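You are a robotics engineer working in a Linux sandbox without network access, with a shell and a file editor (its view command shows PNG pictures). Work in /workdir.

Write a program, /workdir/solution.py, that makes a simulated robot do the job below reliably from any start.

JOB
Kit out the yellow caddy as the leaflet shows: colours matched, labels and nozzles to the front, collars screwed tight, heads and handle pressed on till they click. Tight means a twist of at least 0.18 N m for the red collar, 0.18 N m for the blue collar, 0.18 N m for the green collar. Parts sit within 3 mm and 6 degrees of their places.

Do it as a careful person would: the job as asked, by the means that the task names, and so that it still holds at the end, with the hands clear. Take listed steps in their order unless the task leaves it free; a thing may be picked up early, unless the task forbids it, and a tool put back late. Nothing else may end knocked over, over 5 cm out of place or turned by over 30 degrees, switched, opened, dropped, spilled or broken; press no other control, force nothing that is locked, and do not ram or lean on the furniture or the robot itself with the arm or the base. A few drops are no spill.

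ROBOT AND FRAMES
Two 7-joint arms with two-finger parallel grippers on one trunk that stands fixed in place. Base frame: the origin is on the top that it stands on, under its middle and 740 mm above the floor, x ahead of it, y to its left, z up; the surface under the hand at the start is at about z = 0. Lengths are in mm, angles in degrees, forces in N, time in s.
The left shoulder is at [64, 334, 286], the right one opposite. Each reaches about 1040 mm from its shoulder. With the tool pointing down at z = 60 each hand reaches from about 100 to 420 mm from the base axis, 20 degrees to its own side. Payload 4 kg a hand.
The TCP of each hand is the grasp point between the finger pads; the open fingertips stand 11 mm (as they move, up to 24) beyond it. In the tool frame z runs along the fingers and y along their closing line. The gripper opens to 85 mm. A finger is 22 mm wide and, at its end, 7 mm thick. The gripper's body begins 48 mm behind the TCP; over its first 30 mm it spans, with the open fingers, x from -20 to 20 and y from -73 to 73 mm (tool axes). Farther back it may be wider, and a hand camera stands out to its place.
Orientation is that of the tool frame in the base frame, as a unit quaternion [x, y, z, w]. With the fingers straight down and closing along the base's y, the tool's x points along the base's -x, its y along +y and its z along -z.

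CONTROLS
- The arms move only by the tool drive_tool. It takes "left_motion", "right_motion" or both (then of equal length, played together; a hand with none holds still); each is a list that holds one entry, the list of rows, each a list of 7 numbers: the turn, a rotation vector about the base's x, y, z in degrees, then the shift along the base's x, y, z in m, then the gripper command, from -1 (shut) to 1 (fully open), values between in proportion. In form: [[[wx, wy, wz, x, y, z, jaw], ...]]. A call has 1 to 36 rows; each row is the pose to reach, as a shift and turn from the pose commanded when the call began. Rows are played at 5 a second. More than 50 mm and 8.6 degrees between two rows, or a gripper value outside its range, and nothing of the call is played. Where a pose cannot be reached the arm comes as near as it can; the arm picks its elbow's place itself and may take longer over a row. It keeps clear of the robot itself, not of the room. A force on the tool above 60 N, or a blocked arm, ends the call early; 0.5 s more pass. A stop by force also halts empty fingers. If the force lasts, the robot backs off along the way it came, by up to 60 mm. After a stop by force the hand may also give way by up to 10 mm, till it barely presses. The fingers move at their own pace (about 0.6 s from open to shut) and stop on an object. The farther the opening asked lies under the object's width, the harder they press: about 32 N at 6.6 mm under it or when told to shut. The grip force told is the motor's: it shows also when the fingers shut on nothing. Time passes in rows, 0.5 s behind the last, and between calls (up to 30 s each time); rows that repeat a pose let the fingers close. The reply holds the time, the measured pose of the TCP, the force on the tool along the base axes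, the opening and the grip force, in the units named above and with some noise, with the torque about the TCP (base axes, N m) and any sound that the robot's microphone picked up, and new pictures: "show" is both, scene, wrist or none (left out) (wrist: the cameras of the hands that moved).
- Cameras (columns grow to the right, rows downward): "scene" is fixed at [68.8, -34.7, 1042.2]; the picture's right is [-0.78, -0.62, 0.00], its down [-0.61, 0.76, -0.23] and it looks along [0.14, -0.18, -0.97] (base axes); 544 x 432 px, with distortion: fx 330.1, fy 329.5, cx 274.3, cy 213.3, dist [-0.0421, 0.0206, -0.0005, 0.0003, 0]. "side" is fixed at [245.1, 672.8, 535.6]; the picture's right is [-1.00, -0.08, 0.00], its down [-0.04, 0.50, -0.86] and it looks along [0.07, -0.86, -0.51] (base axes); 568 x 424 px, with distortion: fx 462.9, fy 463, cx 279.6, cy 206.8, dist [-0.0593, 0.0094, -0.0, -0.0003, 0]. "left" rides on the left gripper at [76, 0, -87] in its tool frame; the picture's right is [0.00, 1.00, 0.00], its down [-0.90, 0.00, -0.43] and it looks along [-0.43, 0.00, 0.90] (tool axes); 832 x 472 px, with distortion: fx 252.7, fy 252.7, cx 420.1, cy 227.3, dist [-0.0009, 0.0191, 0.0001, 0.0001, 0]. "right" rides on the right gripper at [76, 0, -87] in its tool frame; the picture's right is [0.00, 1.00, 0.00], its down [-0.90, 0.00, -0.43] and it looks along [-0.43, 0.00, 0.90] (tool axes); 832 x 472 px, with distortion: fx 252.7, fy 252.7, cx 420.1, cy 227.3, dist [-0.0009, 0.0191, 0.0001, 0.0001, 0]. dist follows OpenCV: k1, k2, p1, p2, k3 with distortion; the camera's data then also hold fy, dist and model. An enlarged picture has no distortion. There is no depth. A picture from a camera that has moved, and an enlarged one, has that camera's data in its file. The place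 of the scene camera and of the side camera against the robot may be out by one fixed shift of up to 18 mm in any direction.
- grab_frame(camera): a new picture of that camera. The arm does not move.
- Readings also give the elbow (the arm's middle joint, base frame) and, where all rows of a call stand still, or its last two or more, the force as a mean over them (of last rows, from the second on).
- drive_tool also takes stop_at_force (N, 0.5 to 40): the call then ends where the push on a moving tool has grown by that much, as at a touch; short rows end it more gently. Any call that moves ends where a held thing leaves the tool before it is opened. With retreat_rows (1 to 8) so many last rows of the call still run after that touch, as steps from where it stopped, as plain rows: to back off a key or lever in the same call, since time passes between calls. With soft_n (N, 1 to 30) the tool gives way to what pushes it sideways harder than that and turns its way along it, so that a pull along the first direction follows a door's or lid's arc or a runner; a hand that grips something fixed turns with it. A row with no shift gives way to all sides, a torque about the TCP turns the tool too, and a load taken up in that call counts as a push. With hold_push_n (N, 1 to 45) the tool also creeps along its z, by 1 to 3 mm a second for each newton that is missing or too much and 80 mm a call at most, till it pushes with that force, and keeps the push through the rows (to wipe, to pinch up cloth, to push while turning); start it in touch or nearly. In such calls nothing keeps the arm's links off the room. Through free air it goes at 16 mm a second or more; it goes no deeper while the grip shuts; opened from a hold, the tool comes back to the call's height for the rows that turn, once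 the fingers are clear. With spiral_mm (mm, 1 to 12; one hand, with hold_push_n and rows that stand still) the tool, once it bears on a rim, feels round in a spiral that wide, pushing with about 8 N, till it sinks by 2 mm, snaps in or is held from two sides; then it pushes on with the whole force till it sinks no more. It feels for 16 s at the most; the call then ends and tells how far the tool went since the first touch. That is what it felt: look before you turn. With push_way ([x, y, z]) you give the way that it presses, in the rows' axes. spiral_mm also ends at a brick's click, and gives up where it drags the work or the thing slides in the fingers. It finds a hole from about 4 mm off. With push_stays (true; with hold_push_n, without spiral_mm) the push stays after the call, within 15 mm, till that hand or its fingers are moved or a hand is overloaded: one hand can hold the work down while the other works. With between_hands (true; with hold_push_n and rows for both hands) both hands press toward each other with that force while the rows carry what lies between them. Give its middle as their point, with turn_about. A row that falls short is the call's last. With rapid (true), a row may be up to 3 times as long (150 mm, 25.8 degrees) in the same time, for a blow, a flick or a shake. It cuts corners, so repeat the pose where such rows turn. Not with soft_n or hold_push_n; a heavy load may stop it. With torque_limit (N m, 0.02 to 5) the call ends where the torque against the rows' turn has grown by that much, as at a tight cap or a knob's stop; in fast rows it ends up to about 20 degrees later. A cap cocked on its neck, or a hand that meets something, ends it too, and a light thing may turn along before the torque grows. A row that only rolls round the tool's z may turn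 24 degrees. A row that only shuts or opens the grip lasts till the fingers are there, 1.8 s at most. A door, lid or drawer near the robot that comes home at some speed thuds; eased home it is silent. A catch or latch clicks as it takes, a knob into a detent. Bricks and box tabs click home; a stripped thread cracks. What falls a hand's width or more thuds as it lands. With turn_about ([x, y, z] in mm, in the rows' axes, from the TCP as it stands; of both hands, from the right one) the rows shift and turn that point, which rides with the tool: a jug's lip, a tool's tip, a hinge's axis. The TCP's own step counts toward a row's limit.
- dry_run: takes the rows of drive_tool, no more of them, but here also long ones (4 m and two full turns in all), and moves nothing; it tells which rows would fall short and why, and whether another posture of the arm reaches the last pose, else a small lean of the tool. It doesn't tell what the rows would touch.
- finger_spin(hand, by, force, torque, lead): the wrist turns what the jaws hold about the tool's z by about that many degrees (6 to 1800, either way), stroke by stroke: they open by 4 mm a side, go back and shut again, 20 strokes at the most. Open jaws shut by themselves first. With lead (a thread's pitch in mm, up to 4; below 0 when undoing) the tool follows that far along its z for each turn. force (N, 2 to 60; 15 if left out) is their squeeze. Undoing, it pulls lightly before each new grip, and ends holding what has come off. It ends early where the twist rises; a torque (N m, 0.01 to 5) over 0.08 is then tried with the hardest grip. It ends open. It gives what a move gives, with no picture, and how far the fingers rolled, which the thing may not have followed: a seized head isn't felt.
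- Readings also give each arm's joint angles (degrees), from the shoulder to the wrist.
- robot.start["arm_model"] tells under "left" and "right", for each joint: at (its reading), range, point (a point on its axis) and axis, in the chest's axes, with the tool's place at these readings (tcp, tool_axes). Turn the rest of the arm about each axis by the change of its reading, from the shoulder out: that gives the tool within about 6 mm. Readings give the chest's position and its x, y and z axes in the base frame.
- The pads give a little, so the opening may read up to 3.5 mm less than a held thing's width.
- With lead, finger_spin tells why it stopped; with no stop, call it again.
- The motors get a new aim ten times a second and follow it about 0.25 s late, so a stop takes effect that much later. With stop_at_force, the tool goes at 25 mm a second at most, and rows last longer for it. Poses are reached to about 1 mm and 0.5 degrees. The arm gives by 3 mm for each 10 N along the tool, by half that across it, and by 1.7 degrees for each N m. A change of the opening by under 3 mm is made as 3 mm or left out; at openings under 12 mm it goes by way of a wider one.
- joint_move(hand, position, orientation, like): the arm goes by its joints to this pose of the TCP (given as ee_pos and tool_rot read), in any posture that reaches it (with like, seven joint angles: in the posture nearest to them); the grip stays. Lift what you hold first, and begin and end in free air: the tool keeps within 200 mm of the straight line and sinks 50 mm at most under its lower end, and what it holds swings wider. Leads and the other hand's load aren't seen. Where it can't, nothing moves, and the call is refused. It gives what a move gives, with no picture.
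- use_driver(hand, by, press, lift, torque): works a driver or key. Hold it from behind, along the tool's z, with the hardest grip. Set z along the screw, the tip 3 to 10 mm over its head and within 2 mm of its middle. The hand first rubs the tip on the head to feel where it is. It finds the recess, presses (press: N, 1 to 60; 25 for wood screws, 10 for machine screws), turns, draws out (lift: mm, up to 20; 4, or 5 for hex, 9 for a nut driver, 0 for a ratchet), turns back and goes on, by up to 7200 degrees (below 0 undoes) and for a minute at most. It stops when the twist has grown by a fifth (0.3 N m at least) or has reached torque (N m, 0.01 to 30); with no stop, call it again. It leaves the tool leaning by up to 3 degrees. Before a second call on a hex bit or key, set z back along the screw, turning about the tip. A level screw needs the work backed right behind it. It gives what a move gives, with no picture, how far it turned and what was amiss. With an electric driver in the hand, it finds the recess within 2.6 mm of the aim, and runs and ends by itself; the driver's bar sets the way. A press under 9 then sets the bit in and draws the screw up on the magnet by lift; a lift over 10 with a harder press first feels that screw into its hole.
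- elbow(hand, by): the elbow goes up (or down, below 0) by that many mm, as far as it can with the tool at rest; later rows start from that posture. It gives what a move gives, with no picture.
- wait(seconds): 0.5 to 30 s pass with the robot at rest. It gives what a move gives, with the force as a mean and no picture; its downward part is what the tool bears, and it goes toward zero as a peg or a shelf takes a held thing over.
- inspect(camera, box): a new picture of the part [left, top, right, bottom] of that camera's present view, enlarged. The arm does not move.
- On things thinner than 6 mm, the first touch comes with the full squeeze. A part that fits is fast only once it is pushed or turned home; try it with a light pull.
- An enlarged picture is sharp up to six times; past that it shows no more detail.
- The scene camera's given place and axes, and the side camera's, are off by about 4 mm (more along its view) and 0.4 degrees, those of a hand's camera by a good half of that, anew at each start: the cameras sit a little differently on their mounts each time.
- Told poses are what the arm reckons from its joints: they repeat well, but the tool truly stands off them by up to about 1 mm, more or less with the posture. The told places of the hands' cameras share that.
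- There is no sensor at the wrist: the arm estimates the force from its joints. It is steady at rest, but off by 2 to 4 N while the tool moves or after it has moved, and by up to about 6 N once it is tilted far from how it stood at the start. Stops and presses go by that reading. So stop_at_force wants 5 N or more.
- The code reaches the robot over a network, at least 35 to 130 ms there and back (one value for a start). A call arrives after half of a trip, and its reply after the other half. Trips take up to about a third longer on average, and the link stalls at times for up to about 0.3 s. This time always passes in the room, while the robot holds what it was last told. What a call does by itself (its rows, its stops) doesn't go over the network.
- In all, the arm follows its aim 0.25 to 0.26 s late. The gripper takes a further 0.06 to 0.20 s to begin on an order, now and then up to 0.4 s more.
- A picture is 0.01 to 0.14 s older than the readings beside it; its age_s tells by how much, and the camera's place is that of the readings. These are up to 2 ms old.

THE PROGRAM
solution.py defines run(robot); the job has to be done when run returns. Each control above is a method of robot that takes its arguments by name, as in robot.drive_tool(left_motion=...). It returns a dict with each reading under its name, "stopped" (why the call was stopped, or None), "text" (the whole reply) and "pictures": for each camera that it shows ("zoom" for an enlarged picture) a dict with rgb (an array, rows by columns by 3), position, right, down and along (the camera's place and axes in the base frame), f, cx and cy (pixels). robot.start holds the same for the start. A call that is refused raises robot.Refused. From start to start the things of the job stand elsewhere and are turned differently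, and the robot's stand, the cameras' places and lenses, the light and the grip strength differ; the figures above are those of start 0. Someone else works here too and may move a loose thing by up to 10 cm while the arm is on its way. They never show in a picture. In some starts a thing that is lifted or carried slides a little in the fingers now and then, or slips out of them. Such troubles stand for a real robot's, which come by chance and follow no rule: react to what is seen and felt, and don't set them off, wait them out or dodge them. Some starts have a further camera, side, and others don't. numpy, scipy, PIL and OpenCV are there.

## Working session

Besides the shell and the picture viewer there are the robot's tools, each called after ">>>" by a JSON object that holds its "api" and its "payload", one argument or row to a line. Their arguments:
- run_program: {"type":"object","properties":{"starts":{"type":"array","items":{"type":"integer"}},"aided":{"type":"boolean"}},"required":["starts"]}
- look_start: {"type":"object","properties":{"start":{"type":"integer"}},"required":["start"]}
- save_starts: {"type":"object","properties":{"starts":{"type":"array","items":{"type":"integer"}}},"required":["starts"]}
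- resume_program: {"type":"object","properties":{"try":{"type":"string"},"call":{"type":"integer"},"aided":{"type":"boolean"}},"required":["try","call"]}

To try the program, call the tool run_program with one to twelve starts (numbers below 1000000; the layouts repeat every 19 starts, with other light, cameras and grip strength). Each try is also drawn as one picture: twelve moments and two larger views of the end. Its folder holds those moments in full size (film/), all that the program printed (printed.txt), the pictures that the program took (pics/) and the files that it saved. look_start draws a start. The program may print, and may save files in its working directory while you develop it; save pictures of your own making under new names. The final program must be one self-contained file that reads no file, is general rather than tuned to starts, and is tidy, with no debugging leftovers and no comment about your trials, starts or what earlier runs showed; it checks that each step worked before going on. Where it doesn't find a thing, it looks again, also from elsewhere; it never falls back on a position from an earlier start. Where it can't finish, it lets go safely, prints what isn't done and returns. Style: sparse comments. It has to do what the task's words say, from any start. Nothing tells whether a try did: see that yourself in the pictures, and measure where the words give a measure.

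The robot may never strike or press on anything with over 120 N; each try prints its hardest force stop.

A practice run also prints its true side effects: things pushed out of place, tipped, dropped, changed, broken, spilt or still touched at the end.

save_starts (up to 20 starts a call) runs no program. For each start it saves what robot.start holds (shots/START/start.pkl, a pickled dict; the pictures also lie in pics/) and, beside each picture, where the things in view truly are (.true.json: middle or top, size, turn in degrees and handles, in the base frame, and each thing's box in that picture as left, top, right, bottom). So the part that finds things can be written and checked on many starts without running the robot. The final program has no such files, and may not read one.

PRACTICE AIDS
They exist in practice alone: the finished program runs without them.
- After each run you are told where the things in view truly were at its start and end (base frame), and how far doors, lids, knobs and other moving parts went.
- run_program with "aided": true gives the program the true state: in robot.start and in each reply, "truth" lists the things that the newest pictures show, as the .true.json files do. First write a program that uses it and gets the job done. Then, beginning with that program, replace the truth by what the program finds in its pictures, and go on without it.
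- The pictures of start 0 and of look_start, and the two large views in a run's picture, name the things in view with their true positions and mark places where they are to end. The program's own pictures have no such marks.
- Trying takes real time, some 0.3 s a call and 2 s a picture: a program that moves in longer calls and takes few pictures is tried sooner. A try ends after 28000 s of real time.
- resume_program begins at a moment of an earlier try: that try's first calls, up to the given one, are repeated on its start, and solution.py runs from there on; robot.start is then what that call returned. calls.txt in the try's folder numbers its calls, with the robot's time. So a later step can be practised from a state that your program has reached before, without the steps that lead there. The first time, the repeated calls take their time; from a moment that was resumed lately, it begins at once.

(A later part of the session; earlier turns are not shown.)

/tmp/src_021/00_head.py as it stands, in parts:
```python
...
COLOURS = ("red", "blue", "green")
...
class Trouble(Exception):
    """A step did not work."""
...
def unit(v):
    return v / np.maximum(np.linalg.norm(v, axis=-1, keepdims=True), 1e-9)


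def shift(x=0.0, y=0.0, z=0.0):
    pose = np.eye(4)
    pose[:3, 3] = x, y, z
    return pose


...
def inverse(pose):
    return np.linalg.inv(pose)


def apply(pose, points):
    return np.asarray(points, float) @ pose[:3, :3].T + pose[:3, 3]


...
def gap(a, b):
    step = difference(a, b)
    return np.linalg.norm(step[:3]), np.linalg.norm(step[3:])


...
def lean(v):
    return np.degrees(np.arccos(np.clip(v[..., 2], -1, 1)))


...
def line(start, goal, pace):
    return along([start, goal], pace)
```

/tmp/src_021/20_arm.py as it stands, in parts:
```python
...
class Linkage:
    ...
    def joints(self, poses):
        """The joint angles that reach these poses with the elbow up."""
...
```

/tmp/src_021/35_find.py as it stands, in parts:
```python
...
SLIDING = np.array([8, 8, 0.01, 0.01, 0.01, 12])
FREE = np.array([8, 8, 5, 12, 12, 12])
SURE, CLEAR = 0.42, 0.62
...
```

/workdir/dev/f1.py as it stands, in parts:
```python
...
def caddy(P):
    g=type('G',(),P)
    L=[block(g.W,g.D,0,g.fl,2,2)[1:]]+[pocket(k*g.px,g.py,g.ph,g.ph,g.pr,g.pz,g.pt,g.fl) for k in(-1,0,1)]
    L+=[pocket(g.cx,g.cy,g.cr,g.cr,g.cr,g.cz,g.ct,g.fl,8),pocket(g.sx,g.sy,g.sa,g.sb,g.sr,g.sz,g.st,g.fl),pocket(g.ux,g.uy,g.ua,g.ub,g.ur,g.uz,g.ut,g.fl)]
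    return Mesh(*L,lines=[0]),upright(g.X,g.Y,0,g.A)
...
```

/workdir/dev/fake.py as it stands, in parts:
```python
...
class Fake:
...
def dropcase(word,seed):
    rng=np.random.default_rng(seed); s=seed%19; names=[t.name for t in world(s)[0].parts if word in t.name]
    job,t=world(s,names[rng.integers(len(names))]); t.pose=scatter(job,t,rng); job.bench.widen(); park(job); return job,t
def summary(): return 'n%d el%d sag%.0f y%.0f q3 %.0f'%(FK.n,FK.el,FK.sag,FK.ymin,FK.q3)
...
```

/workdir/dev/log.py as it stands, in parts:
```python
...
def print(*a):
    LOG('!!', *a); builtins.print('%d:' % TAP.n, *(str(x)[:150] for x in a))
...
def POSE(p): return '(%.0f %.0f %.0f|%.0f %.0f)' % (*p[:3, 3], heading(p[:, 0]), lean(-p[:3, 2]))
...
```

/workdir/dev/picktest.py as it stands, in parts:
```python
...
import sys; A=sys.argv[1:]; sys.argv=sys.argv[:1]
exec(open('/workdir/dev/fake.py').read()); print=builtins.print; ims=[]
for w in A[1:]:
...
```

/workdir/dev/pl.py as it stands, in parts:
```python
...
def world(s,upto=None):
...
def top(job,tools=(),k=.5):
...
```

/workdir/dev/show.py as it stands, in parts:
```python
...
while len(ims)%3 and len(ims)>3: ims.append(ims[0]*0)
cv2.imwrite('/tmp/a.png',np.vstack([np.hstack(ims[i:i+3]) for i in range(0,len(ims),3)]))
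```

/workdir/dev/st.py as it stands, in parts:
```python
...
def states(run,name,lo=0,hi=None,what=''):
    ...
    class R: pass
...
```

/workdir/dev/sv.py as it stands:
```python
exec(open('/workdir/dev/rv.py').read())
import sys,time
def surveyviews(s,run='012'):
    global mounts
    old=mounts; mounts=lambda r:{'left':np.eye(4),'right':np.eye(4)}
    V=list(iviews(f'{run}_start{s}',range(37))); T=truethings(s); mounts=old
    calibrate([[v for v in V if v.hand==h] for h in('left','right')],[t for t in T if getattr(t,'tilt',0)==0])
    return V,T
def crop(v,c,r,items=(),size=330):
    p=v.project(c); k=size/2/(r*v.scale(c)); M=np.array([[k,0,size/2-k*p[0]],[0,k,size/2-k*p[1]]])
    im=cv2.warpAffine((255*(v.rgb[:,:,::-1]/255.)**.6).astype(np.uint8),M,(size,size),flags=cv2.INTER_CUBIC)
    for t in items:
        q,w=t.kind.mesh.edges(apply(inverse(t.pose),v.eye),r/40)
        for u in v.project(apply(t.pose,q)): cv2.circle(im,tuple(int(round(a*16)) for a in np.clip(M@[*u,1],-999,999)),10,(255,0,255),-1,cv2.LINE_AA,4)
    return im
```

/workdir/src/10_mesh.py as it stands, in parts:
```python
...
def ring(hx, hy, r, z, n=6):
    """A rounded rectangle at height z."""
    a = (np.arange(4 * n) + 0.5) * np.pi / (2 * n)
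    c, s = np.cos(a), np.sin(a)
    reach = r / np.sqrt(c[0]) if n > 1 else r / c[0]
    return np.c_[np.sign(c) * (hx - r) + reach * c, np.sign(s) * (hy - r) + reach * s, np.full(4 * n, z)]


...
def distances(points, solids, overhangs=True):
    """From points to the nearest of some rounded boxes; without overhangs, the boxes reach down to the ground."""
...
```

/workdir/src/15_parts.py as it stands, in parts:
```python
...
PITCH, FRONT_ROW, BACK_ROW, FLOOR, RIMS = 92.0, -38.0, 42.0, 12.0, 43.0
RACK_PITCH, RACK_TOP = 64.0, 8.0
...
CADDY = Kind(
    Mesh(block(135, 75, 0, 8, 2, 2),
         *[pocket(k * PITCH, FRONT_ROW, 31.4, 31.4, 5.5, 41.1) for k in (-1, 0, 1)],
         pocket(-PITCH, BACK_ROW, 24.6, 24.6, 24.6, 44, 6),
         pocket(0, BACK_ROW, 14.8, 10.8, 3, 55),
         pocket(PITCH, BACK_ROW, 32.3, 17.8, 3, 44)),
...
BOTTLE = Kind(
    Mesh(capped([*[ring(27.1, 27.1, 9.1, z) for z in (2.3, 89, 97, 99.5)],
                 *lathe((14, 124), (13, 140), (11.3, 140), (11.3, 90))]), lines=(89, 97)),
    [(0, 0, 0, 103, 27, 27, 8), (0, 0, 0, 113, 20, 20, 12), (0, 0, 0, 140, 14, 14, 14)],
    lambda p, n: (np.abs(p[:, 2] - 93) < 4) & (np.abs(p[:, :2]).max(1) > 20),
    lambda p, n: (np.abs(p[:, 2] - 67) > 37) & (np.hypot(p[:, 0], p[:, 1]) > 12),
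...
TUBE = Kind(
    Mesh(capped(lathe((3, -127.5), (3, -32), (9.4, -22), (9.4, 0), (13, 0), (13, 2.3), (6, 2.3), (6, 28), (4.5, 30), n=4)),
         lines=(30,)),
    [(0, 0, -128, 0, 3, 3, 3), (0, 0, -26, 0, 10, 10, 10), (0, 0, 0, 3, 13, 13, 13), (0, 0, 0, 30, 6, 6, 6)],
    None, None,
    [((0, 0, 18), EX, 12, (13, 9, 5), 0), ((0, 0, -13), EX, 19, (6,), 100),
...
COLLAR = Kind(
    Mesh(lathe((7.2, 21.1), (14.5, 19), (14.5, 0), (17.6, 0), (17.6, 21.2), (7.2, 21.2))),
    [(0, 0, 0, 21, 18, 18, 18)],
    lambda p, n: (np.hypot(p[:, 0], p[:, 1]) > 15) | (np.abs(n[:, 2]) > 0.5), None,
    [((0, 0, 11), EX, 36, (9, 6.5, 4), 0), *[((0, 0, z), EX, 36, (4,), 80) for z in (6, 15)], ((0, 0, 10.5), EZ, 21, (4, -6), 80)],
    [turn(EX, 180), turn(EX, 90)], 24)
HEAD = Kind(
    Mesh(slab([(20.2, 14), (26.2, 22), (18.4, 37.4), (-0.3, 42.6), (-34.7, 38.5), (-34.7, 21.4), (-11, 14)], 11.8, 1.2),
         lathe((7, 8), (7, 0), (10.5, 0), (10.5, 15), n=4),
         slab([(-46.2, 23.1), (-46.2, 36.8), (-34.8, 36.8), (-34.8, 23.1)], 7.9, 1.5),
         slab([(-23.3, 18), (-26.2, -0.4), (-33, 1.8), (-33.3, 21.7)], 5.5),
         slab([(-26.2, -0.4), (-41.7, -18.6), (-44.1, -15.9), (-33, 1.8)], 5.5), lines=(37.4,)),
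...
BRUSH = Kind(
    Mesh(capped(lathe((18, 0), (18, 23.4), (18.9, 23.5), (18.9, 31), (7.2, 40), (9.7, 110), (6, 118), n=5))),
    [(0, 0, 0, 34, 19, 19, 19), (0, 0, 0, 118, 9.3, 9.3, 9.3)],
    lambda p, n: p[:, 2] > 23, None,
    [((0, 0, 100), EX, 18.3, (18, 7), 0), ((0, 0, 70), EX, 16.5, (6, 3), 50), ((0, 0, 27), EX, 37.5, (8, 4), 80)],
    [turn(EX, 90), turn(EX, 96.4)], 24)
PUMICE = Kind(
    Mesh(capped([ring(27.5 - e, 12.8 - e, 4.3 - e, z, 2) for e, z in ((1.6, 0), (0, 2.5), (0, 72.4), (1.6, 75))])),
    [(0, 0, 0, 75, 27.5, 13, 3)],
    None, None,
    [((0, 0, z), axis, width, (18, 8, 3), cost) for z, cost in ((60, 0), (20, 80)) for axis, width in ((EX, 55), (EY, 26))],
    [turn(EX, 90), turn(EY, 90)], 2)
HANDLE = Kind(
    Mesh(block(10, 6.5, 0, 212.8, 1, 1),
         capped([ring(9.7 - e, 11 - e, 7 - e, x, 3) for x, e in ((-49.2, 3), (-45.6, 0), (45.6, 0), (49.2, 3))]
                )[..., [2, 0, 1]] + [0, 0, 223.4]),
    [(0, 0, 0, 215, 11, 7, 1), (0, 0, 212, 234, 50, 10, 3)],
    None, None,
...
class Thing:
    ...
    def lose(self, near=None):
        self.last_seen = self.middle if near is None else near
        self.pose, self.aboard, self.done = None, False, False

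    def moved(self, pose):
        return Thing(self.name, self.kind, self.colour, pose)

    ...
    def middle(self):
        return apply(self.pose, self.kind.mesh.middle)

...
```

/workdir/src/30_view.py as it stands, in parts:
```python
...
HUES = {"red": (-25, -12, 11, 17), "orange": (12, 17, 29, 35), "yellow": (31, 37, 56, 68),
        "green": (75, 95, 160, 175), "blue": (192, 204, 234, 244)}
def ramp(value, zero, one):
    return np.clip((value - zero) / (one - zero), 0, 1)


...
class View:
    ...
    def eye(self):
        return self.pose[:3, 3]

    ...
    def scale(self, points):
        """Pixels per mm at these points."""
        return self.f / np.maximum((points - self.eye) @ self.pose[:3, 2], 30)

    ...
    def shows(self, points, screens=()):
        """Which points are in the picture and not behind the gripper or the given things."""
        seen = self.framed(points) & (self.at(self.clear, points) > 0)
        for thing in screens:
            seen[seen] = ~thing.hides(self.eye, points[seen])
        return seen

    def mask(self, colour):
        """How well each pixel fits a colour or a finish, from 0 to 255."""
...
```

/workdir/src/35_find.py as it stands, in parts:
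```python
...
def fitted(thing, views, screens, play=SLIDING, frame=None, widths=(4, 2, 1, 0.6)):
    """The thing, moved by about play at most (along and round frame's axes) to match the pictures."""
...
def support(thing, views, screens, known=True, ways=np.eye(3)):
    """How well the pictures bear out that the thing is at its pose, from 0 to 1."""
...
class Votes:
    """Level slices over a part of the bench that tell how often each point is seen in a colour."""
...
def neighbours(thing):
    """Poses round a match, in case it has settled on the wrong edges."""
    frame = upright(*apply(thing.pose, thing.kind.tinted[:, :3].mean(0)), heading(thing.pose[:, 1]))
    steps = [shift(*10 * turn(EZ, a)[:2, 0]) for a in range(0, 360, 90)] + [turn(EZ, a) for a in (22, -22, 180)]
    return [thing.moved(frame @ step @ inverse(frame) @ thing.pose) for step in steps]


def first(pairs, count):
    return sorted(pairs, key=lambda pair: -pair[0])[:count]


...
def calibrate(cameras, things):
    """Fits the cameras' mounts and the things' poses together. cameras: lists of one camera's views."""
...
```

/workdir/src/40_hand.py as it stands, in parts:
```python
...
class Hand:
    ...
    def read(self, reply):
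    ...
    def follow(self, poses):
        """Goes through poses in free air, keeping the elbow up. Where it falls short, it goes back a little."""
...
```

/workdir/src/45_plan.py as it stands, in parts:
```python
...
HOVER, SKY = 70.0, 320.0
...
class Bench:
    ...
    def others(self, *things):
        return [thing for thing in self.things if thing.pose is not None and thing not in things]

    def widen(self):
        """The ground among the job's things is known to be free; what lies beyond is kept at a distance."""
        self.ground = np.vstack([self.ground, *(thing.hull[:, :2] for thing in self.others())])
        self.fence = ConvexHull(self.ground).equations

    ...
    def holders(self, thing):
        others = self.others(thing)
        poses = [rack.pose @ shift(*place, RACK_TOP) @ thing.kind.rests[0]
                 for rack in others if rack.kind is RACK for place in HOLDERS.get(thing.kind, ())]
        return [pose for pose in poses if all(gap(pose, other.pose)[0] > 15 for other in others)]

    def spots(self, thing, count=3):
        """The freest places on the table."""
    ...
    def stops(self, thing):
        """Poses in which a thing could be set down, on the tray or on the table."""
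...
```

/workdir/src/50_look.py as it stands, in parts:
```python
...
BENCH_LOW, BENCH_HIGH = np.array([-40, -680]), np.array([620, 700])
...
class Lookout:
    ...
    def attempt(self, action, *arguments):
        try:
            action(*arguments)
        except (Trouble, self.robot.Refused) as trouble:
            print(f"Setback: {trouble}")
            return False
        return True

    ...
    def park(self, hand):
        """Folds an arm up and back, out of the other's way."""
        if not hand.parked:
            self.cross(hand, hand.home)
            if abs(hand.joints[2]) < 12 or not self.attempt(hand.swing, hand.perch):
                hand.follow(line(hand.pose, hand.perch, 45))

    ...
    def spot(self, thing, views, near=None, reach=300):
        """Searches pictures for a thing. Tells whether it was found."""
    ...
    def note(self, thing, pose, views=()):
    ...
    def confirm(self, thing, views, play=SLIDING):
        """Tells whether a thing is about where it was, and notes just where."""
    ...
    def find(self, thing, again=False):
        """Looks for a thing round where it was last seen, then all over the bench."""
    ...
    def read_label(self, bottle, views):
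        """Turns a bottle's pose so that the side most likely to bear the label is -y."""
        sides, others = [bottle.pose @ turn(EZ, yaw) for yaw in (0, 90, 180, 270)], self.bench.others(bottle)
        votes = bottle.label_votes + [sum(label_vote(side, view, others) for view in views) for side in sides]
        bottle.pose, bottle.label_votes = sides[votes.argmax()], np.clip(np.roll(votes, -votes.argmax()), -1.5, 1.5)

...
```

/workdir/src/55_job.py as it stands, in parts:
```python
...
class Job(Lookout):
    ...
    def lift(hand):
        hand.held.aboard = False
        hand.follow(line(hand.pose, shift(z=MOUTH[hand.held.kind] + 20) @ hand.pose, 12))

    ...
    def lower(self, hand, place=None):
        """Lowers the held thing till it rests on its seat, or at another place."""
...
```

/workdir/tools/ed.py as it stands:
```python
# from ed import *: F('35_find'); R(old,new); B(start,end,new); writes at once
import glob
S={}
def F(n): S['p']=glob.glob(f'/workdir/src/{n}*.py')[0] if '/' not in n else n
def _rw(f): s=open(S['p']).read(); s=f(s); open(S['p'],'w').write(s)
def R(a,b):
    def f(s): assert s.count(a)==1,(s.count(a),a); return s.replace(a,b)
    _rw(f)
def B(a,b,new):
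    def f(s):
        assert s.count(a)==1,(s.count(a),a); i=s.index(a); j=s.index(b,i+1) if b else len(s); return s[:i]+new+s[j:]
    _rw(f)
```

```bash
cd /workdir; export OMP_NUM_THREADS=1 OPENBLAS_NUM_THREADS=1; PYTHONPATH=tools python3 - <<'E'
from ed import *
F('45')
R("distances(apply(inverse(thing.pose), points[near]), thing.kind.solids, lean(thing.pose[:3, 2]) > 10)","thing.distances(points[near], tilted(thing, 10))")
R('''            away = distances(apply(inverse(other.pose), spots), other.kind.solids)
            room = np.minimum(room, away - 30 * (other.kind is CADDY))''','''            room = np.minimum(room, other.distances(spots) - 30 * (other.kind is CADDY))''')
R('''                hull = apply(pose, thing.kind.hull)
                if all(distances(apply(inverse(o.pose), hull), o.kind.solids).min() > 12 for o in self.others(thing)):''',
'''                if all(other.distances(thing.moved(pose).hull).min() > 12 for other in self.others(thing)):''')
F('50')
R('''def tilted(thing, angle=15):
    return thing.pose is None or lean(thing.pose[:3, 2]) > angle


''','')
F('15')
R('''        return hidden


# ---------------------------------------------------------------- the gripper''','''        return hidden


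def tilted(thing, angle=15):
    return thing.pose is None or lean(thing.pose[:3, 2]) > angle


# ---------------------------------------------------------------- the gripper''')
F('30')
R('''            else:
                fit = (1 - vivid) * ramp(light, *((0.7, 0.5) if colour == "dark" else (0.4, 0.6)))
''','''            elif colour == "slender":
                disc = cv2.getStructuringElement(cv2.MORPH_ELLIPSE, [int(13 * self.f / self.eye[2]) | 1] * 2)
                ridge = cv2.morphologyEx(self.tones.min(2), cv2.MORPH_TOPHAT, disc) / 1000
                fit = self.mask("white") / 255 * ramp(ridge, 0.025, 0.08)
            else:
                fit = (1 - vivid) * ramp(light, *((0.7, 0.5) if colour == "dark" else (0.4, 0.6)))
''')
F('35')
R('''            image = alike if thing.colour == colour or (colour not in HUES and thing.colour in HUES) else parts
''','''            shady = colour not in HUES and thing.colour in HUES and thing.kind.grips
            image = alike if thing.colour == colour or shady else parts
''')
R("for yaw in np.arange(0, period, 5 if kind.mesh.radius > 100 else 15)]","for yaw in kind.angles if yaw < period]")
B('def best_match(','def calibrate(','''def could_stay(thing, others):
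    """Whether a thing has something under it on all sides of its middle, and sticks in neither the table nor a part."""
    hull = thing.hull
    gaps = np.array([hull[:, 2], *(other.distances(hull) for other in others)])
    spread = (hull - hull.mean(0))[gaps.min(0) < 9] @ unit(ring(1, 1, 1, 0, 3)).T
    sunk = gaps[[True, *(bool(other.kind.grips) for other in others)]].min() < -8
    return not sunk and spread.max(0, initial=-np.inf).min() > -20


def best_match(thing, guesses, views, screens):
    """Fits each guess as it rests, and the best ones also tilted. Gives the support and the thing."""
    def tried(guess, play, widths, count=12):
        shown = [(view.shows(guess.hull).mean() * view.scale(guess.middle), view) for view in views]
        shown = [view for size, view in first(shown, count) if size > 0]
        match = fitted(guess, shown, screens, play, widths=widths)
        odds = 0.8 ** sum(np.linalg.norm(match.middle - place) < 25 for place in thing.mirages)
        odds *= (0.83 if play is FREE else 1) * (1 if not tilted(match, 3) or could_stay(match, screens) else 0.6)
        return odds * support(match, shown, screens, known=False), match

    rough = first([tried(thing.moved(pose), SLIDING, (4, 1.5), 5) for pose in guesses], 3)
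    if rough and 0.15 < rough[0][0] < CLEAR:
        rough += [tried(near, SLIDING, (4, 1.5), 5) for near in neighbours(rough[0][1])]
    rough = [match for score, match in first(rough, 3) if score > 0.7 * first(rough, 1)[0][0]]
    fine = [tried(match, SLIDING, (2, 1, 0.6)) for match in rough]
    fine += [tried(match, FREE, (5, 3, 2, 1, 0.6)) for match in rough if thing.kind.grips]
    return first([(0.0, thing), *fine], 1)[0]


def search(thing, views, others, low, high):
    """Matches for a thing in an area: first as it rests on a level, then as it may lean on something."""
    kind = thing.kind
    votes = Votes(views, "slender" if kind is TUBE else thing.colour, others, low, high)
    mapped = sum(not other.kind.grips for other in others) == 2
    rounds = [itertools.product(kind.rests, (0, RACK_TOP, RIMS)[:1 + bool(kind.grips) + mapped])]
    if mapped and len(votes.layers) > 1:
        rounds.append(itertools.product(kind.slants, (0, RACK_TOP)))
    for rests in rounds:
        found, guesses = [pair for rest, floor in rests for pair in votes.guesses(kind, shift(z=floor) @ rest, 4)], []
        for _, pose in first(found, 300):
            new = all(gap(pose, other)[0] > 12 or gap(pose, other)[1] > 14 for other in guesses)
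            if len(guesses) < 24 and (not mapped or new and could_stay(thing.moved(pose), others)):
                guesses.append(pose)
        yield best_match(thing, guesses, views, others)


''')
F('50')
B('''        score, match = best_match(thing, guesses, views, others)''','''    def note(''','''        low, high = BENCH_LOW, BENCH_HIGH
        if near is not None:
            low, high = np.maximum(low, near[:2] - reach), np.minimum(high, near[:2] + reach)
        matches, further = [best_match(thing, guesses, views, others)], search(thing, views, others, low, high)
        while matches[-1][0] < 1.2 * SURE and (match := next(further, None)):
            matches.append(match)
        score, match = first(matches, 1)[0]
        if score >= SURE:
            self.note(thing, match.pose, views)
        return score >= SURE

''')
E
cat > dev/losttest.py <<'E'
# losttest.py RUN[:word[:lo:hi]] ... : replays searches for lost things
exec(open('/workdir/dev/st.py').read())
_bm=best_match; SC=[]
def best_match(*a): r=_bm(*a); SC.append('%.2f'%r[0]); return r
W={CADDY:'cleaning caddy',BOTTLE:'sprayer bottle',TUBE:'dip tube',COLLAR:' collar',HEAD:'trigger head',BRUSH:'scrubbing',PUMICE:'pumice',HANDLE:'caddy handle'}
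for arg in sys.argv[1:]:
    run,w,lo,hi=(arg.split(':')+['',40,9999][arg.count(':'):])
    for job,a,n in states(run,'spot',int(lo),int(hi),w):
        t=a[0]
        if t.pose is not None: continue
        SC.clear(); t0=time.time(); ok=job.spot(*a)
        X=[x for v in a[1] for x in v.truth or [] if W[t.kind] in x['name'] and (t.colour not in COLOURS or x['name'].startswith(t.colour))
           and not any(np.linalg.norm(o.middle-x['centre'])<5 for o in job.bench.others(t))]
        c=t.middle if ok else a[2]; x=min(X,key=lambda x:np.linalg.norm(c-x['centre']),default=None)
        print(run[-2:],n,t.name,len(a[1])//3,*SC,'%.0fs'%(time.time()-t0),*([c.round(),round(lean(t.pose[:3,2]))] if ok else ['-']),'true',*([np.array(x['centre']),x['tilt']] if x else ['?']),flush=True)
E
(python3 dev/losttest.py 021_start50:tube:200:330 021_start50:tube:590:610 021_start50:tube:370:390 > /tmp/o1 2>&1 & python3 dev/losttest.py 021_start47 021_start51:bottle:100:200 > /tmp/o2 2>&1; wait; cat /tmp/o1 /tmp/o2 | tr -s ' ')
```

```text
50 207 red dip tube 2 0.34 0.47 0.49 9s [478. 61. 18.] 96 true [319. -5. 39.] 69
50 213 red dip tube 3 0.34 0.48 0.67 8s [319. -4. 39.] 68 true [319. -5. 39.] 69
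50 224 red dip tube 2 0.31 0.62 1s [324. -13. 52.] 85 true [319. -5. 39.] 69
50 229 red dip tube 3 0.31 0.51 1s [520. 79. 81.] 0 true [319. -5. 39.] 69
50 238 red dip tube 2 0.45 0.78 1s [303. 118. 9.] 85 true [302. 117. 21.] 86
50 272 red dip tube 2 0.34 0.63 1s [381. 415. 124.] 0 true [302. 117. 21.] 86
50 279 red dip tube 3 0.38 0.54 2s [375. 424. 124.] 0 true [302. 117. 21.] 86
50 293 red dip tube 2 0.26 0.76 2s [302. 118. 17.] 85 true [302. 117. 21.] 86
50 301 red dip tube 3 0.27 0.75 2s [302. 118. 17.] 85 true [302. 117. 21.] 86
50 313 red dip tube 2 0.34 0.83 2s [299. 118. 17.] 85 true [302. 117. 21.] 86
50 318 red dip tube 3 0.43 0.41 0.41 8s [250. 246. 103.] 0 true [302. 117. 21.] 86
50 603 green dip tube 2 0.36 0.47 0.51 10s [519. 72. 78.] 150 true [319. -5. 39.] 69
50 609 green dip tube 3 0.34 0.46 0.44 7s [475. 92. 9.] 86 true [302. 117. 21.] 86
50 370 green dip tube 2 0.25 0.62 2s [474. 136. 9.] 86 true [302. 117. 21.] 86
50 376 green dip tube 3 0.31 0.51 2s [474. 130. 9.] 86 true [302. 117. 21.] 86
50 388 green dip tube 2 0.44 0.79 1s [303. 119. 9.] 85 true [302. 117. 21.] 86
47 186 red dip tube 2 0.34 0.58 5s [168. 150. 9.] 86 true [167. 151. 9.] 86
47 193 red dip tube 3 0.33 0.60 4s [168. 151. 9.] 86 true [167. 151. 9.] 86
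47 203 red dip tube 2 0.30 0.45 0.50 6s [546. -7. 74.] 156 true [232. -46. 17.] 86
47 208 red dip tube 3 0.30 0.41 0.43 5s [406. 205. 65.] 36 true [167. 151. 9.] 86
47 217 red dip tube 2 0.44 0.74 2s [233. -46. 17.] 86 true [232. -46. 17.] 86
47 245 red dip tube 2 0.25 0.72 2s [167. 152. 9.] 86 true [167. 151. 9.] 86
47 253 red dip tube 3 0.31 0.74 2s [167. 152. 9.] 86 true [167. 151. 9.] 86
47 270 red dip tube 2 0.33 0.80 1s [167. 151. 9.] 86 true [167. 151. 9.] 86
47 282 red dip tube 3 0.45 0.81 2s [167. 151. 9.] 86 true [167. 151. 9.] 86
51 107 red bottle 2 0.00 0.68 1s [149. 217. 27.] 90 true [149. 215. 27.] 90
51 137 blue bottle 2 0.00 0.62 2s [223. 7. 71.] 95 true [223. 7. 72.] 95
51 146 blue bottle 3 0.00 0.65 3s [223. 7. 72.] 95 true [223. 7. 72.] 95
51 156 blue bottle 2 0.12 0.65 4s [223. 7. 72.] 95 true [223. 7. 72.] 95
51 166 blue bottle 3 0.03 0.66 5s [223. 7. 72.] 95 true [223. 7. 72.] 95
51 182 blue bottle 2 0.00 0.54 2s [225. 9. 74.] 95 true [223. 7. 72.] 95
51 197 red bottle 2 0.04 0.71 1s [168. 229. 27.] 90 true [169. 228. 27.] 90
```

```bash
cd /workdir; export OMP_NUM_THREADS=1 OPENBLAS_NUM_THREADS=1; PYTHONPATH=tools python3 - <<'E'
from ed import *
F('35')
B('def could_stay(','    rough = first([tried(thing.moved(pose)','''def best_match(thing, guesses, views, screens, odds):
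    """Fits each guess as it rests, and the best ones also tilted. Gives the support times the odds, and the thing."""
    def tried(guess, play, widths, count=12):
        shown = [(view.shows(guess.hull).mean() * view.scale(guess.middle), view) for view in views]
        shown = [view for size, view in first(shown, count) if size > 0]
        match = fitted(guess, shown, screens, play, widths=widths)
        return support(match, shown, screens, known=False) * odds(match.pose) * (0.83 if play is FREE else 1), match

''')
B('def search(','def calibrate(','''def search(thing, views, others, odds, low, high):
    """Matches for a thing in an area: first as it rests on a level, then as it may lean on something."""
    kind = thing.kind
    votes = Votes(views, "slender" if kind is TUBE else thing.colour, others, low, high)
    rounds = [itertools.product(kind.rests, (0, RACK_TOP, RIMS) if kind.grips else (0,))]
    if kind.grips and len(votes.layers) > 1:
        rounds.append(itertools.product(kind.slants, (0, RACK_TOP)))
    for rests in rounds:
        found, guesses = [pair for rest, floor in rests for pair in votes.guesses(kind, shift(z=floor) @ rest, 6)], []
        for _, pose in first([(score * odds(pose), pose) for score, pose in found], 100):
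            if all(max(gap(pose, other)) > 13 for other in guesses):
                guesses.append(pose)
        yield best_match(thing, guesses[:24], views, others, odds)


''')
F('50')
R("matches, further = [best_match(thing, guesses, views, others)], search(thing, views, others, low, high)",
"""odds = functools.partial(self.bench.odds, thing)
        matches = [best_match(thing, guesses, views, others, odds)]
        further = search(thing, views, others, odds, low, high)""")
R("1.2 * SURE and (match","1.25 * SURE and (match")
F('45')
R('''    def crowding(self,''','''    def beyond(self, points):
        return np.max([a * points[..., 0] + b * points[..., 1] + c for a, b, c in self.fence.tolist()], axis=0)

    def odds(self, thing, pose):
        """How likely a part is to be at a pose: on known ground, held up on all sides and stuck in nothing."""
        if not (thing.kind.grips and self.fence.any()):
            return 1.0
        guess, others = thing.moved(pose), self.others(thing)
        odds = 0.8 ** sum(np.linalg.norm(guess.middle - place) < 25 for place in thing.mirages)
        homes = np.array([*self.holders(thing), self.things[0].pose @ thing.seat])
        if not tilted(guess, 8) and (np.abs(homes - pose)[:, :3, 3] < [5, 5, 22]).all(1).any():
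            return odds
        hull = guess.hull
        gaps = np.array([hull[:, 2], *(other.distances(hull, bool(other.kind.grips)) for other in others)])
        spread = (hull - hull.mean(0))[gaps.min(0) < 9] @ unit(ring(1, 1, 1, 0, 3)).T
        held_up = spread.max(0, initial=-np.inf).min() > -20 and (thing.kind.stands or tilted(guess, 8))
        # The caddy's pockets are hollow.
        gaps[1, hull[:, 2] > FLOOR] = 0
        return odds * (1 if held_up and gaps.min() > -6.5 else 0.6) * (1 - 0.3 * ramp(self.beyond(guess.middle), 10, 90))

    def crowding(self,''')
R('''        beyond = np.max([a * x + b * y + c for a, b, c in self.fence.tolist()], axis=0)
        sunk = (np.minimum(1.3 * beyond, 270) + 1.6 * radii - z) * (beyond > 0)''','''        beyond = self.beyond(points)
        sunk = (np.minimum(1.6 * beyond, 270) + 1.6 * radii - z) * (beyond > 0)''')
E
(python3 dev/losttest.py 021_start50:tube:200:330 021_start50:tube:590:610 021_start50:tube:370:390 > /tmp/o1 2>&1 & python3 dev/losttest.py 021_start47::40:220 021_start48 021_start45:brush 021_start46 021_start50:head > /tmp/o2 2>&1; wait; cat /tmp/o1 /tmp/o2 | tr -s ' ')
```

```text
50 207 red dip tube 2 0.26 0.42 0.68 11s [318. -3. 35.] 72 true [319. -5. 39.] 69
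50 213 red dip tube 3 0.26 0.39 0.65 11s [319. -4. 39.] 68 true [319. -5. 39.] 69
50 224 red dip tube 2 0.29 0.84 2s [299. 118. 17.] 85 true [302. 117. 21.] 86
50 229 red dip tube 3 0.29 0.84 2s [299. 118. 17.] 85 true [302. 117. 21.] 86
50 238 red dip tube 2 0.35 0.63 2s [319. -5. 38.] 68 true [319. -5. 39.] 69
50 272 red dip tube 2 0.26 0.47 0.51 9s [411. 399. 61.] 42 true [302. 117. 21.] 86
50 279 red dip tube 3 0.24 0.41 0.43 10s [452. 301. 74.] 156 true [302. 117. 21.] 86
50 293 red dip tube 2 0.26 0.76 3s [302. 118. 17.] 85 true [302. 117. 21.] 86
50 301 red dip tube 3 0.27 0.75 3s [302. 118. 17.] 85 true [302. 117. 21.] 86
50 313 red dip tube 2 0.34 0.83 3s [299. 118. 17.] 85 true [302. 117. 21.] 86
50 318 red dip tube 3 0.43 0.35 0.70 11s [301. 117. 21.] 85 true [302. 117. 21.] 86
50 603 green dip tube 2 0.36 0.44 0.41 13s [473. 166. 9.] 85 true [302. 117. 21.] 86
50 609 green dip tube 3 0.34 0.50 0.59 16s [319. -5. 39.] 69 true [319. -5. 39.] 69
50 370 green dip tube 2 0.27 0.52 0.77 11s [301. 118. 19.] 84 true [302. 117. 21.] 86
50 376 green dip tube 3 0.31 0.72 3s [301. 117. 17.] 85 true [302. 117. 21.] 86
50 388 green dip tube 2 0.44 0.65 2s [317. -10. 52.] 85 true [319. -5. 39.] 69
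47 186 red dip tube 2 0.32 0.58 3s [168. 150. 9.] 86 true [167. 151. 9.] 86
47 193 red dip tube 3 0.28 0.60 4s [168. 151. 9.] 86 true [167. 151. 9.] 86
47 203 red dip tube 2 0.30 0.37 0.52 12s [425. 201. 78.] 12 true [167. 151. 9.] 86
47 208 red dip tube 3 0.30 0.38 0.45 9s [413. 219. 70.] 30 true [167. 151. 9.] 86
47 217 red dip tube 2 0.44 0.74 2s [233. -46. 17.] 86 true [232. -46. 17.] 86
48 421 blue head 2 0.07 0.56 3s [199. -87. 12.] 88 true [198. -89. 12.] 90
48 458 green head 2 0.00 0.57 4s [ 421. -216. 23.] 100 true [ 420. -216. 20.] 101
48 636 pumice block 2 0.00 0.55 2s [105. 93. 13.] 86 true [105. 91. 13.] 90
48 666 pumice block 2 0.00 0.54 3s [108. 89. 37.] 0 true [105. 91. 13.] 90
45 461 brush 2 0.00 0.74 2s [354. 28. 16.] 96 true [354. 29. 16.] 97
46 123 green bottle 2 0.00 0.62 2s [164. 290. 27.] 90 true [165. 290. 27.] 90
46 133 green bottle 2 0.00 0.80 1s [164. 290. 27.] 90 true [165. 290. 27.] 90
46 147 green bottle 3 0.00 0.78 2s [164. 290. 27.] 90 true [165. 290. 27.] 90
46 164 green bottle 2 0.00 0.28 0.67 7s [164. 290. 27.] 90 true [165. 290. 27.] 90
46 176 green bottle 3 0.00 0.78 1s [164. 290. 27.] 90 true [165. 290. 27.] 90
50 1000 blue head 2 0.06 0.29 0.42 7s - true [435. -34. 12.] 90
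50 1006 blue head 3 0.06 0.57 3s [434. -34. 12.] 90 true [435. -34. 12.] 90
50 1037 green head 2 0.00 0.63 2s [ 243. -160. 20.] 90 true [ 244. -161. 20.] 90
50 1113 green head 2 0.02 0.63 2s [ 243. -160. 20.] 90 true [ 244. -161. 20.] 90
50 1176 green head 2 0.02 0.60 2s [ 243. -160. 20.] 90 true [ 244. -161. 20.] 90
```

```bash
cd /workdir; export OMP_NUM_THREADS=1 OPENBLAS_NUM_THREADS=1; PYTHONPATH=tools python3 - <<'E'
from ed import *
F('45')
R("self.hands, self.things = hands, things\n","self.hands, self.things, self.caddy = hands, things, things[0]\n")
R("if not (thing.kind.grips and self.fence.any()):","if not (thing.kind.grips and self.fence.any()) or self.caddy.pose is None:")
R("self.things[0].pose @ thing.seat","self.caddy.pose @ thing.seat")
R('''        if not tilted(guess, 8) and (np.abs(homes - pose)[:, :3, 3] < [5, 5, 22]).all(1).any():
            return odds
''','''        if not tilted(guess, 8) and (np.abs(homes - pose)[:, :3, 3] < [5, 5, 22]).all(1).any():
            return odds
''')
R('''        radii = np.r_[balls[:, 3], 55, 42, 42]
''','''        radii = np.r_[balls[:, 3], 55, 42, 42]
''')
R('''        return cost + (np.maximum(beyond.max(1) - 20, 0) / 4) ** 2
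''','''        # An upper arm that stands upright or leans back may stray to any side.
        stray = 12 * (8 - joints[:, 1]) - np.abs([sides.min(), sides.max()] - hand.linkage.shoulder[1]).min()
        return cost + (np.maximum(beyond.max(1) - 10, 0) / 2) ** 2 + (np.maximum(stray, 0) / 6) ** 2
''')
R("room = 25 - (spots[:, :2] @ self.fence[:, :2].T + self.fence[:, 2]).max(1)","room = 25 - self.beyond(spots)")
R("def spots(self, thing, count=3):","def spots(self, thing, count=5):")
R('''            for _ in range(3):
                remainders = 80 + (base''','''            used = np.array([sum(max(gap(stop, earlier)) < 25 for earlier in (thing.pose, *thing.stops)) for stop in stops])
            for _ in range(3):
                remainders = 80 + 200 * used + (base''')
F('50')
R("while matches[-1][0] < 1.25 * SURE and","while matches[-1][0] < (1.15 * SURE if near is None else 1.15 * CLEAR) and")
R('''            thing.label_votes = np.zeros(4)
''','''            thing.label_votes = np.zeros(4)
''')
R('''        if thing.kind is BOTTLE:
            self.read_label(thing, views)
''','''        if thing.kind is BOTTLE and not tilted(thing):
            self.read_label(thing, views)
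''')
R('''        if score >= SURE:
            self.note(thing, match.pose, views)
        return score >= SURE

    def look(''','''        seen = score >= (FAINT if max(gap(match.pose, thing.pose)) < 2.5 else SURE)
        if seen:
            self.note(thing, match.pose, views)
        return seen

    def look(''')
R('''                if len(views) > 3 and self.spot(thing, views, place):
                    return self.bench.widen()
        raise Trouble(f"the {thing.name} is nowhere to be seen")
''','''                if len(views) > 3 and self.spot(thing, views, place) and (not thing.kind.grips or self.make_sure(thing, views)):
                    return
        raise Trouble(f"the {thing.name} is nowhere to be seen")

    def make_sure(self, thing, views):
        """Looks closer at a find. A false one is remembered, and trusted less from then on."""
        place, radius = thing.middle, thing.kind.mesh.radius + 60
        views = views + [view for bearing in (0, 120, -120) for view in self.look(place, bearing, radius)]
        if self.spot(thing, views, place, 140):
            thing.sightings = views
            return True
        thing.mirages.append(place)
        thing.lose(thing.last_seen)
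        return False
''')
R('''            if abs(hand.joints[2]) < 12 or not self.attempt(hand.swing, hand.perch):
                hand.follow(line(hand.pose, hand.perch, 45))
''','''            for _ in range(3):
                if abs(hand.joints[2]) > 8:
                    self.attempt(hand.swing, hand.home)
            hand.follow(line(hand.pose, hand.perch, 45))
''')
R('''        if abs(hand.joints[2]) > 100 and not hand.held:
            self.park(hand)
''','''        if abs(hand.joints[2]) > 30 and abs(hand.joints[1]) < 15 and hand.pose[2, 3] > SKY - 50 and not hand.held:
            self.attempt(hand.swing, hand.pose)
        if abs(hand.joints[2]) > 100 and not hand.held:
            self.park(hand)
''')
F('35')
R("SURE, CLEAR = 0.42, 0.62","FAINT, SURE, CLEAR = 0.35, 0.42, 0.62")
R("in (BOTTLE, TUBE, HANDLE) else 0","in (CADDY, BOTTLE, TUBE, HANDLE) else 0")
F('40')
R("by=float(sag))","by=float(min(sag, 400)))")
F('20')
R('''        return cost + (spare''','''        cost += 15 * ramp(joints[..., 1], 10, 0)
        return cost + (spare''')
F('55')
R('''            if lean(thing.pose[:3, 2]) > 5:
                self.confirm(thing, views + close, FREE / 3)
''','''            if tilted(thing, 5):
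                self.confirm(thing, thing.sightings + views + close, FREE / 3)
''')
R('''            thing.tried.append((hand, tool))
''','''            thing.tried.append((hand, tool))
            thing.sightings = []
''')
R('''            self.lift(hand)
            self.lower(hand, stop)
''','''            self.lift(hand)
            self.lower(hand, stop)
            thing.stops.append(thing.pose)
''')
R("tries[thing] < 7","tries[thing] < 10")
F('dev/fake.py')
R("Job.spot=Job.confirm=_seen;","Job.spot=Job.confirm=_seen; Job.make_sure=lambda *a:True;")
R("def summary(): return 'n%d el%d sag%.0f y%.0f q3 %.0f'%(FK.n,FK.el,FK.sag,FK.ymin,FK.q3)",
"WALL=[-700,-500,-700,-700,-500,-450,-600,-550,-600,-500,-600,-500,-450,-600,-600,-700,-700,-550,-650]\ndef summary(s): return 'n%d el%d sag%.0f wall%.0f q3 %.0f'%(FK.n,FK.el,FK.sag,FK.ymin-74-WALL[s%19],FK.q3)")
R("summary(),[t.name","summary(s),[t.name"); R("summary(),FK.takes","summary(seed),FK.takes")
R("or len(FK.takes)>3:","or len(FK.takes)>3 or FK.ymin-74-WALL[seed%19]<10:")
E
grep -n "self.bench.widen" src/*.py; seq 0 18 | xargs -P2 -n5 python3 dev/fake.py full | sort -n
```

```text
src/50_look.py:94:        self.bench.widen()
0 48s n433 el18 sag112 wall242 q3 42 [] []
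1 40s n359 el7 sag95 wall77 q3 37 [] []
2 28s n366 el7 sag71 wall187 q3 42 [] []
3 32s n398 el8 sag70 wall202 q3 38 [] []
4 24s n338 el7 sag83 wall96 q3 40 [] []
5 31s n344 el8 sag79 wall46 q3 45 [] []
6 20s n328 el8 sag85 wall192 q3 45 [] []
7 24s n351 el6 sag94 wall132 q3 49 [] []
8 18s n302 el5 sag66 wall183 q3 37 [] []
9 27s n352 el5 sag98 wall78 q3 50 [] []
10 25s n328 el4 sag73 wall184 q3 39 [] []
11 22s n358 el9 sag85 wall96 q3 45 [] []
12 32s n367 el9 sag94 wall46 q3 55 [] []
13 22s n362 el9 sag83 wall172 q3 49 [] []
14 21s n346 el7 sag75 wall180 q3 50 [] []
15 36s n390 el11 sag84 wall223 q3 42 [] []
16 32s n417 el17 sag101 wall195 q3 46 [] []
17 17s n351 el11 sag83 wall143 q3 48 [] []
18 16s n351 el6 sag119 wall233 q3 45 [] []
```

```bash
cd /workdir; export OMP_NUM_THREADS=1 OPENBLAS_NUM_THREADS=1; sed -i 's/t.pose=scatter(job,t,rng); job.bench.widen(); park(job)/t.pose=scatter(job,t,rng); park(job)/' dev/fake.py; cat >> dev/fake.py <<'E'
if len(sys.argv)>1 and sys.argv[1]=='looks':
    for s in map(int,sys.argv[2:]):
        job,_=world(s,'red head'); FK=Fake(job); rng=np.random.default_rng(s); none=0; worst=[]
        for k in range(150):
            FK.ymin=0; p=np.array([rng.uniform(100,450),rng.uniform(-380,380),0]); r=[]; a=POSE(job.right.pose)
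            job.attempt(lambda:r.extend(job.look(p,rng.uniform(-180,180)))); none+=not r; worst.append((round(FK.ymin-74-WALL[s]),a,POSE(job.right.pose)))
        builtins.print(s,'none',none,FK.notes[:5],sorted(worst)[:4])
E
echo 5 12 | xargs -P2 -n1 python3 dev/fake.py looks; cat tools/drops.sh; tools/drops.sh 0 19 bottle head | cut -c1-260
```

```text
12 none 1 [] [(38, '(550 -76 320|-31 0)', '(460 -330 865|-1 90)'), (45, '(190 252 320|73 0)', '(460 -330 865|-3 90)'), (45, '(266 80 320|44 0)', '(460 -330 865|1 90)'), (45, '(460 -330 865|-3 90)', '(227 217 320|90 0)')]
5 none 0 [] [(30, '(212 143 320|-67 0)', '(460 -330 865|-1 90)'), (36, '(430 -338 230|-96 15)', '(460 -330 865|-1 90)'), (41, '(460 -330 865|-10 90)', '(117 109 320|72 0)'), (41, '(606 -303 320|-90 0)', '(460 -330 865|-10 90)')]
#!/bin/sh
# drops.sh a b words...
a=$1; b=$2; shift; shift; rm -f /tmp/d_*.txt
for w in "$@"; do echo $w; done | xargs -P2 -I{} sh -c "python3 dev/fake.py drop {} $a $b > /tmp/d_{}.txt 2>&1"; cat /tmp/d_*.txt | sed 's/  */ /g; s/there is no room to take the/NOROOM/; s/, .no room.//; s/ n[0-9]* el[0-9]*//; s/ q3 [0-9]*//' | cut -c1-210
2 green bottle [224. 88. 27.] False sag82 wall296 ['r(215 78 36|48 15) w54 >(220 251 27|90)', 'r(220 158 35|90 38) w54'] ['there is no way for the right hand']
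bottle 18 of 19
0 green head [ 206. -347. 37.] False sag48 wall294 [] ['NOROOM green head']
1 blue head [338. 128. 37.] False sag34 wall96 [] ['NOROOM blue head']
2 green head [ 279. -287. 37.] True sag77 wall194 ['l(288 -286 37|9 6) w24 >(316 152 42|174)', 'r(329 154 26|144 45) w72 >(335 163 12|90)', 'r(306 168 18|-30 23) w72'] []
5 green head [349. 227. 29.] True sag168 wall46 ['l(360 225 29|-7 2) w24 >(429 260 42|174)', 'l(420 248 25|97 53) w72 >(430 272 12|90)', 'l(420 238 20|-90 45) w72'] []
6 blue head [ 218. -166. 37.] True sag126 wall193 ['l(207 -167 37|3 2) w24 >(391 180 42|174)', 'l(399 167 23|80 60) w72 >(397 195 12|90)', 'r(390 162 21|60 37) w72'] []
7 green head [ 207. -115. 29.] True sag103 wall104 ['l(209 -110 35|-110 13) w24 >(392 -64 42|174)', 'r(394 -50 25|-53 53) w72 >(397 -75 12|90)', 'r(389 -41 20|120 45) w72'] []
8 green head [293. 63. 37.] False sag39 wall196 [] ['NOROOM green head']
9 blue head [191. 4. 29.] True sag110 wall96 ['r(180 7 36|168 2) w24 >(131 100 42|174)', 'l(140 89 26|-96 45) w72 >(355 395 12|90)', 'l(333 412 19|120 0) w72 >(325 405 12|90)'] []
10 green head [ 255. -223. 37.] True sag81 wall195 ['l(254 -212 44|-85 2) w24 >(144 -112 42|174)', 'l(149 -125 26|156 45) w72 >(145 -135 12|90)', 'l(128 -113 19|-30 0) w72 >(383 295 12|90)'] []
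11 red head [219. 22. 29.] True sag141 wall96 ['l(216 22 30|-177 16) w72 >(431 300 42|174)', 'l(439 287 23|80 60) w72 >(430 312 12|90)', 'l(440 279 21|90 38) w72'] []
12 blue head [184. 122. 29.] True sag212 wall46 ['r(173 120 36|-171 2) w24 >(131 100 42|174)', 'l(140 89 26|84 45) w72 >(255 403 12|90)', 'r(235 409 29|60 15) w42 >(130 212 12|90)'] ['short right(268 127 267|57
14 red head [ 220. -156. 29.] True sag445 wall183 ['l(212 -156 36|2 6) w24 >(352 356 42|174)', 'l(365 351 26|114 45) w72 >(375 355 12|90)', 'l(353 372 19|-60 0) w72 >(345 365 12|90)'] ['there is no way for the 
15 green head [ 245. -228. 29.] True sag63 wall296 ['l(252 -223 29|36 6) w24 >(429 160 42|174)', 'l(420 148 25|97 53) w72 >(375 237 12|90)', 'r(341 229 20|30 45) w72'] []
18 green head [ 229. -205. 20.] False sag56 wall246 [] ['NOROOM green head']
head 15 of 19
```

```bash
cd /workdir; export OMP_NUM_THREADS=1 OPENBLAS_NUM_THREADS=1; PYTHONPATH=tools python3 - <<'E'
from ed import *
F('45')
R('''        beyond = np.max([sides.min() - points[..., 1], points[..., 1] - sides.max(), -130 - points[..., 0]], axis=0) + radii
''','''        low, high = (-130, sides.min()), (max(self.ground[:, 0].max(), 420) + 150, sides.max())
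        beyond = np.maximum(low - points[..., :2], points[..., :2] - high).max(-1) + radii
''')
R("np.abs([sides.min(), sides.max()] - hand.linkage.shoulder[1]).min()","np.abs([low[1], high[1]] - hand.linkage.shoulder[1]).min()")
F('dev/fake.py')
R("rests=t.kind.rests[(0 if t.kind is COLLAR else 1):];","rests=t.kind.rests[(0 if t.kind is COLLAR else 1):3];")
R("len(FK.takes)>3","len(FK.takes)>4")
E
timeout 570 tools/drops.sh 0 19 tube collar handle | cut -c1-260
```

```text
0 green collar [ 152. -342. 18.] False sag51 wall292 [] ['NOROOM green collar']
3 green collar [ 190. -288. 19.] True sag83 wall296 ['r(186 -273 35|104 53) w36 >(405 151 18|90)', 'r(396 167 30|-60 30) w36', 'r(286 -173 169|17 15) w36'] []
5 green collar [231. 223. 19.] False sag19 wall46 [] ['NOROOM green collar']
6 blue collar [ 217. -228. 19.] False sag56 wall196 [] ['NOROOM blue collar']
9 blue collar [178. -96. 26.] False sag46 wall96 [] ['NOROOM blue collar']
16 blue collar [ 232. -251. 11.] True sag67 wall182 ['r(245 -248 24|14 45) w36 >(440 -209 18|90)', 'r(440 -228 30|90 30) w36', 'r(229 -55 169|34 8) w36'] []
18 green collar [ 249. -181. 11.] True sag173 wall193 ['l(249 -186 29|-86 16) w36 >(340 200 21|180)', 'l(350 193 26|-34 38) w36 >(435 -131 18|90)', 'r(444 -147 30|120 30) w36'] []
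collar 15 of 19
15 handle [ 411. -107. 9.] False sag69 wall296 ['r(408 -144 29|86 1) w21 >(140 277 6|89)', 'r(140 122 29|90 1) w21 >(140 277 6|89)', 'l(140 117 31|-90 14) w21 >(361 281 6|89)'] []
18 handle [ 327. -262. 17.] False sag90 wall238 ['l(252 -265 37|-178 7) w21 >(440 77 6|89)', 'l(440 -78 29|-90 1) w21 >(440 77 6|89)', 'r(440 -78 29|90 1) w21 >(440 77 6|89)'] []
handle 17 of 19
2 green dip tube [ 321. -405. 17.] False sag30 wall277 [] ['NOROOM green dip tube']
3 green dip tube [ 307. -393. 17.] False sag27 wall282 [] ['NOROOM green dip tube']
10 green dip tube [ 311. -314. 17.] False sag39 wall196 [] ['NOROOM green dip tube']
18 green dip tube [ 291. -219. 17.] False sag32 wall246 [] ['NOROOM green dip tube']
tube 15 of 19
```

```bash
cd /workdir; export OMP_NUM_THREADS=1 OPENBLAS_NUM_THREADS=1; cat > /tmp/t.py <<'E'
exec(open('/workdir/dev/fake.py').read())
ims=[]
for w,S in (('collar',(0,5,6,9)),('tube',(2,3,10,18)),('head',(18,)),('handle',(15,18)),('bottle',(2,))):
    for s in S:
        job,t=dropcase(w,s); t.colour='orange'; im=top(job,k=1); x,y=t.middle[:2].astype(int); im=np.pad(im,((200,200),(200,200),(0,0)))[800-x-150:800-x+150,850-y-150:850-y+150].copy(); cv2.putText(im,f'{w} {s}',(2,14),0,.5,(0,0,0)); im[:,-1]=im[-1]=0; ims.append(im)
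cv2.imwrite('/tmp/a.png',np.vstack([np.hstack(ims[i:i+4]) for i in range(0,12,4)]))
E
python3 /tmp/t.py
```

```text
(no output)
```

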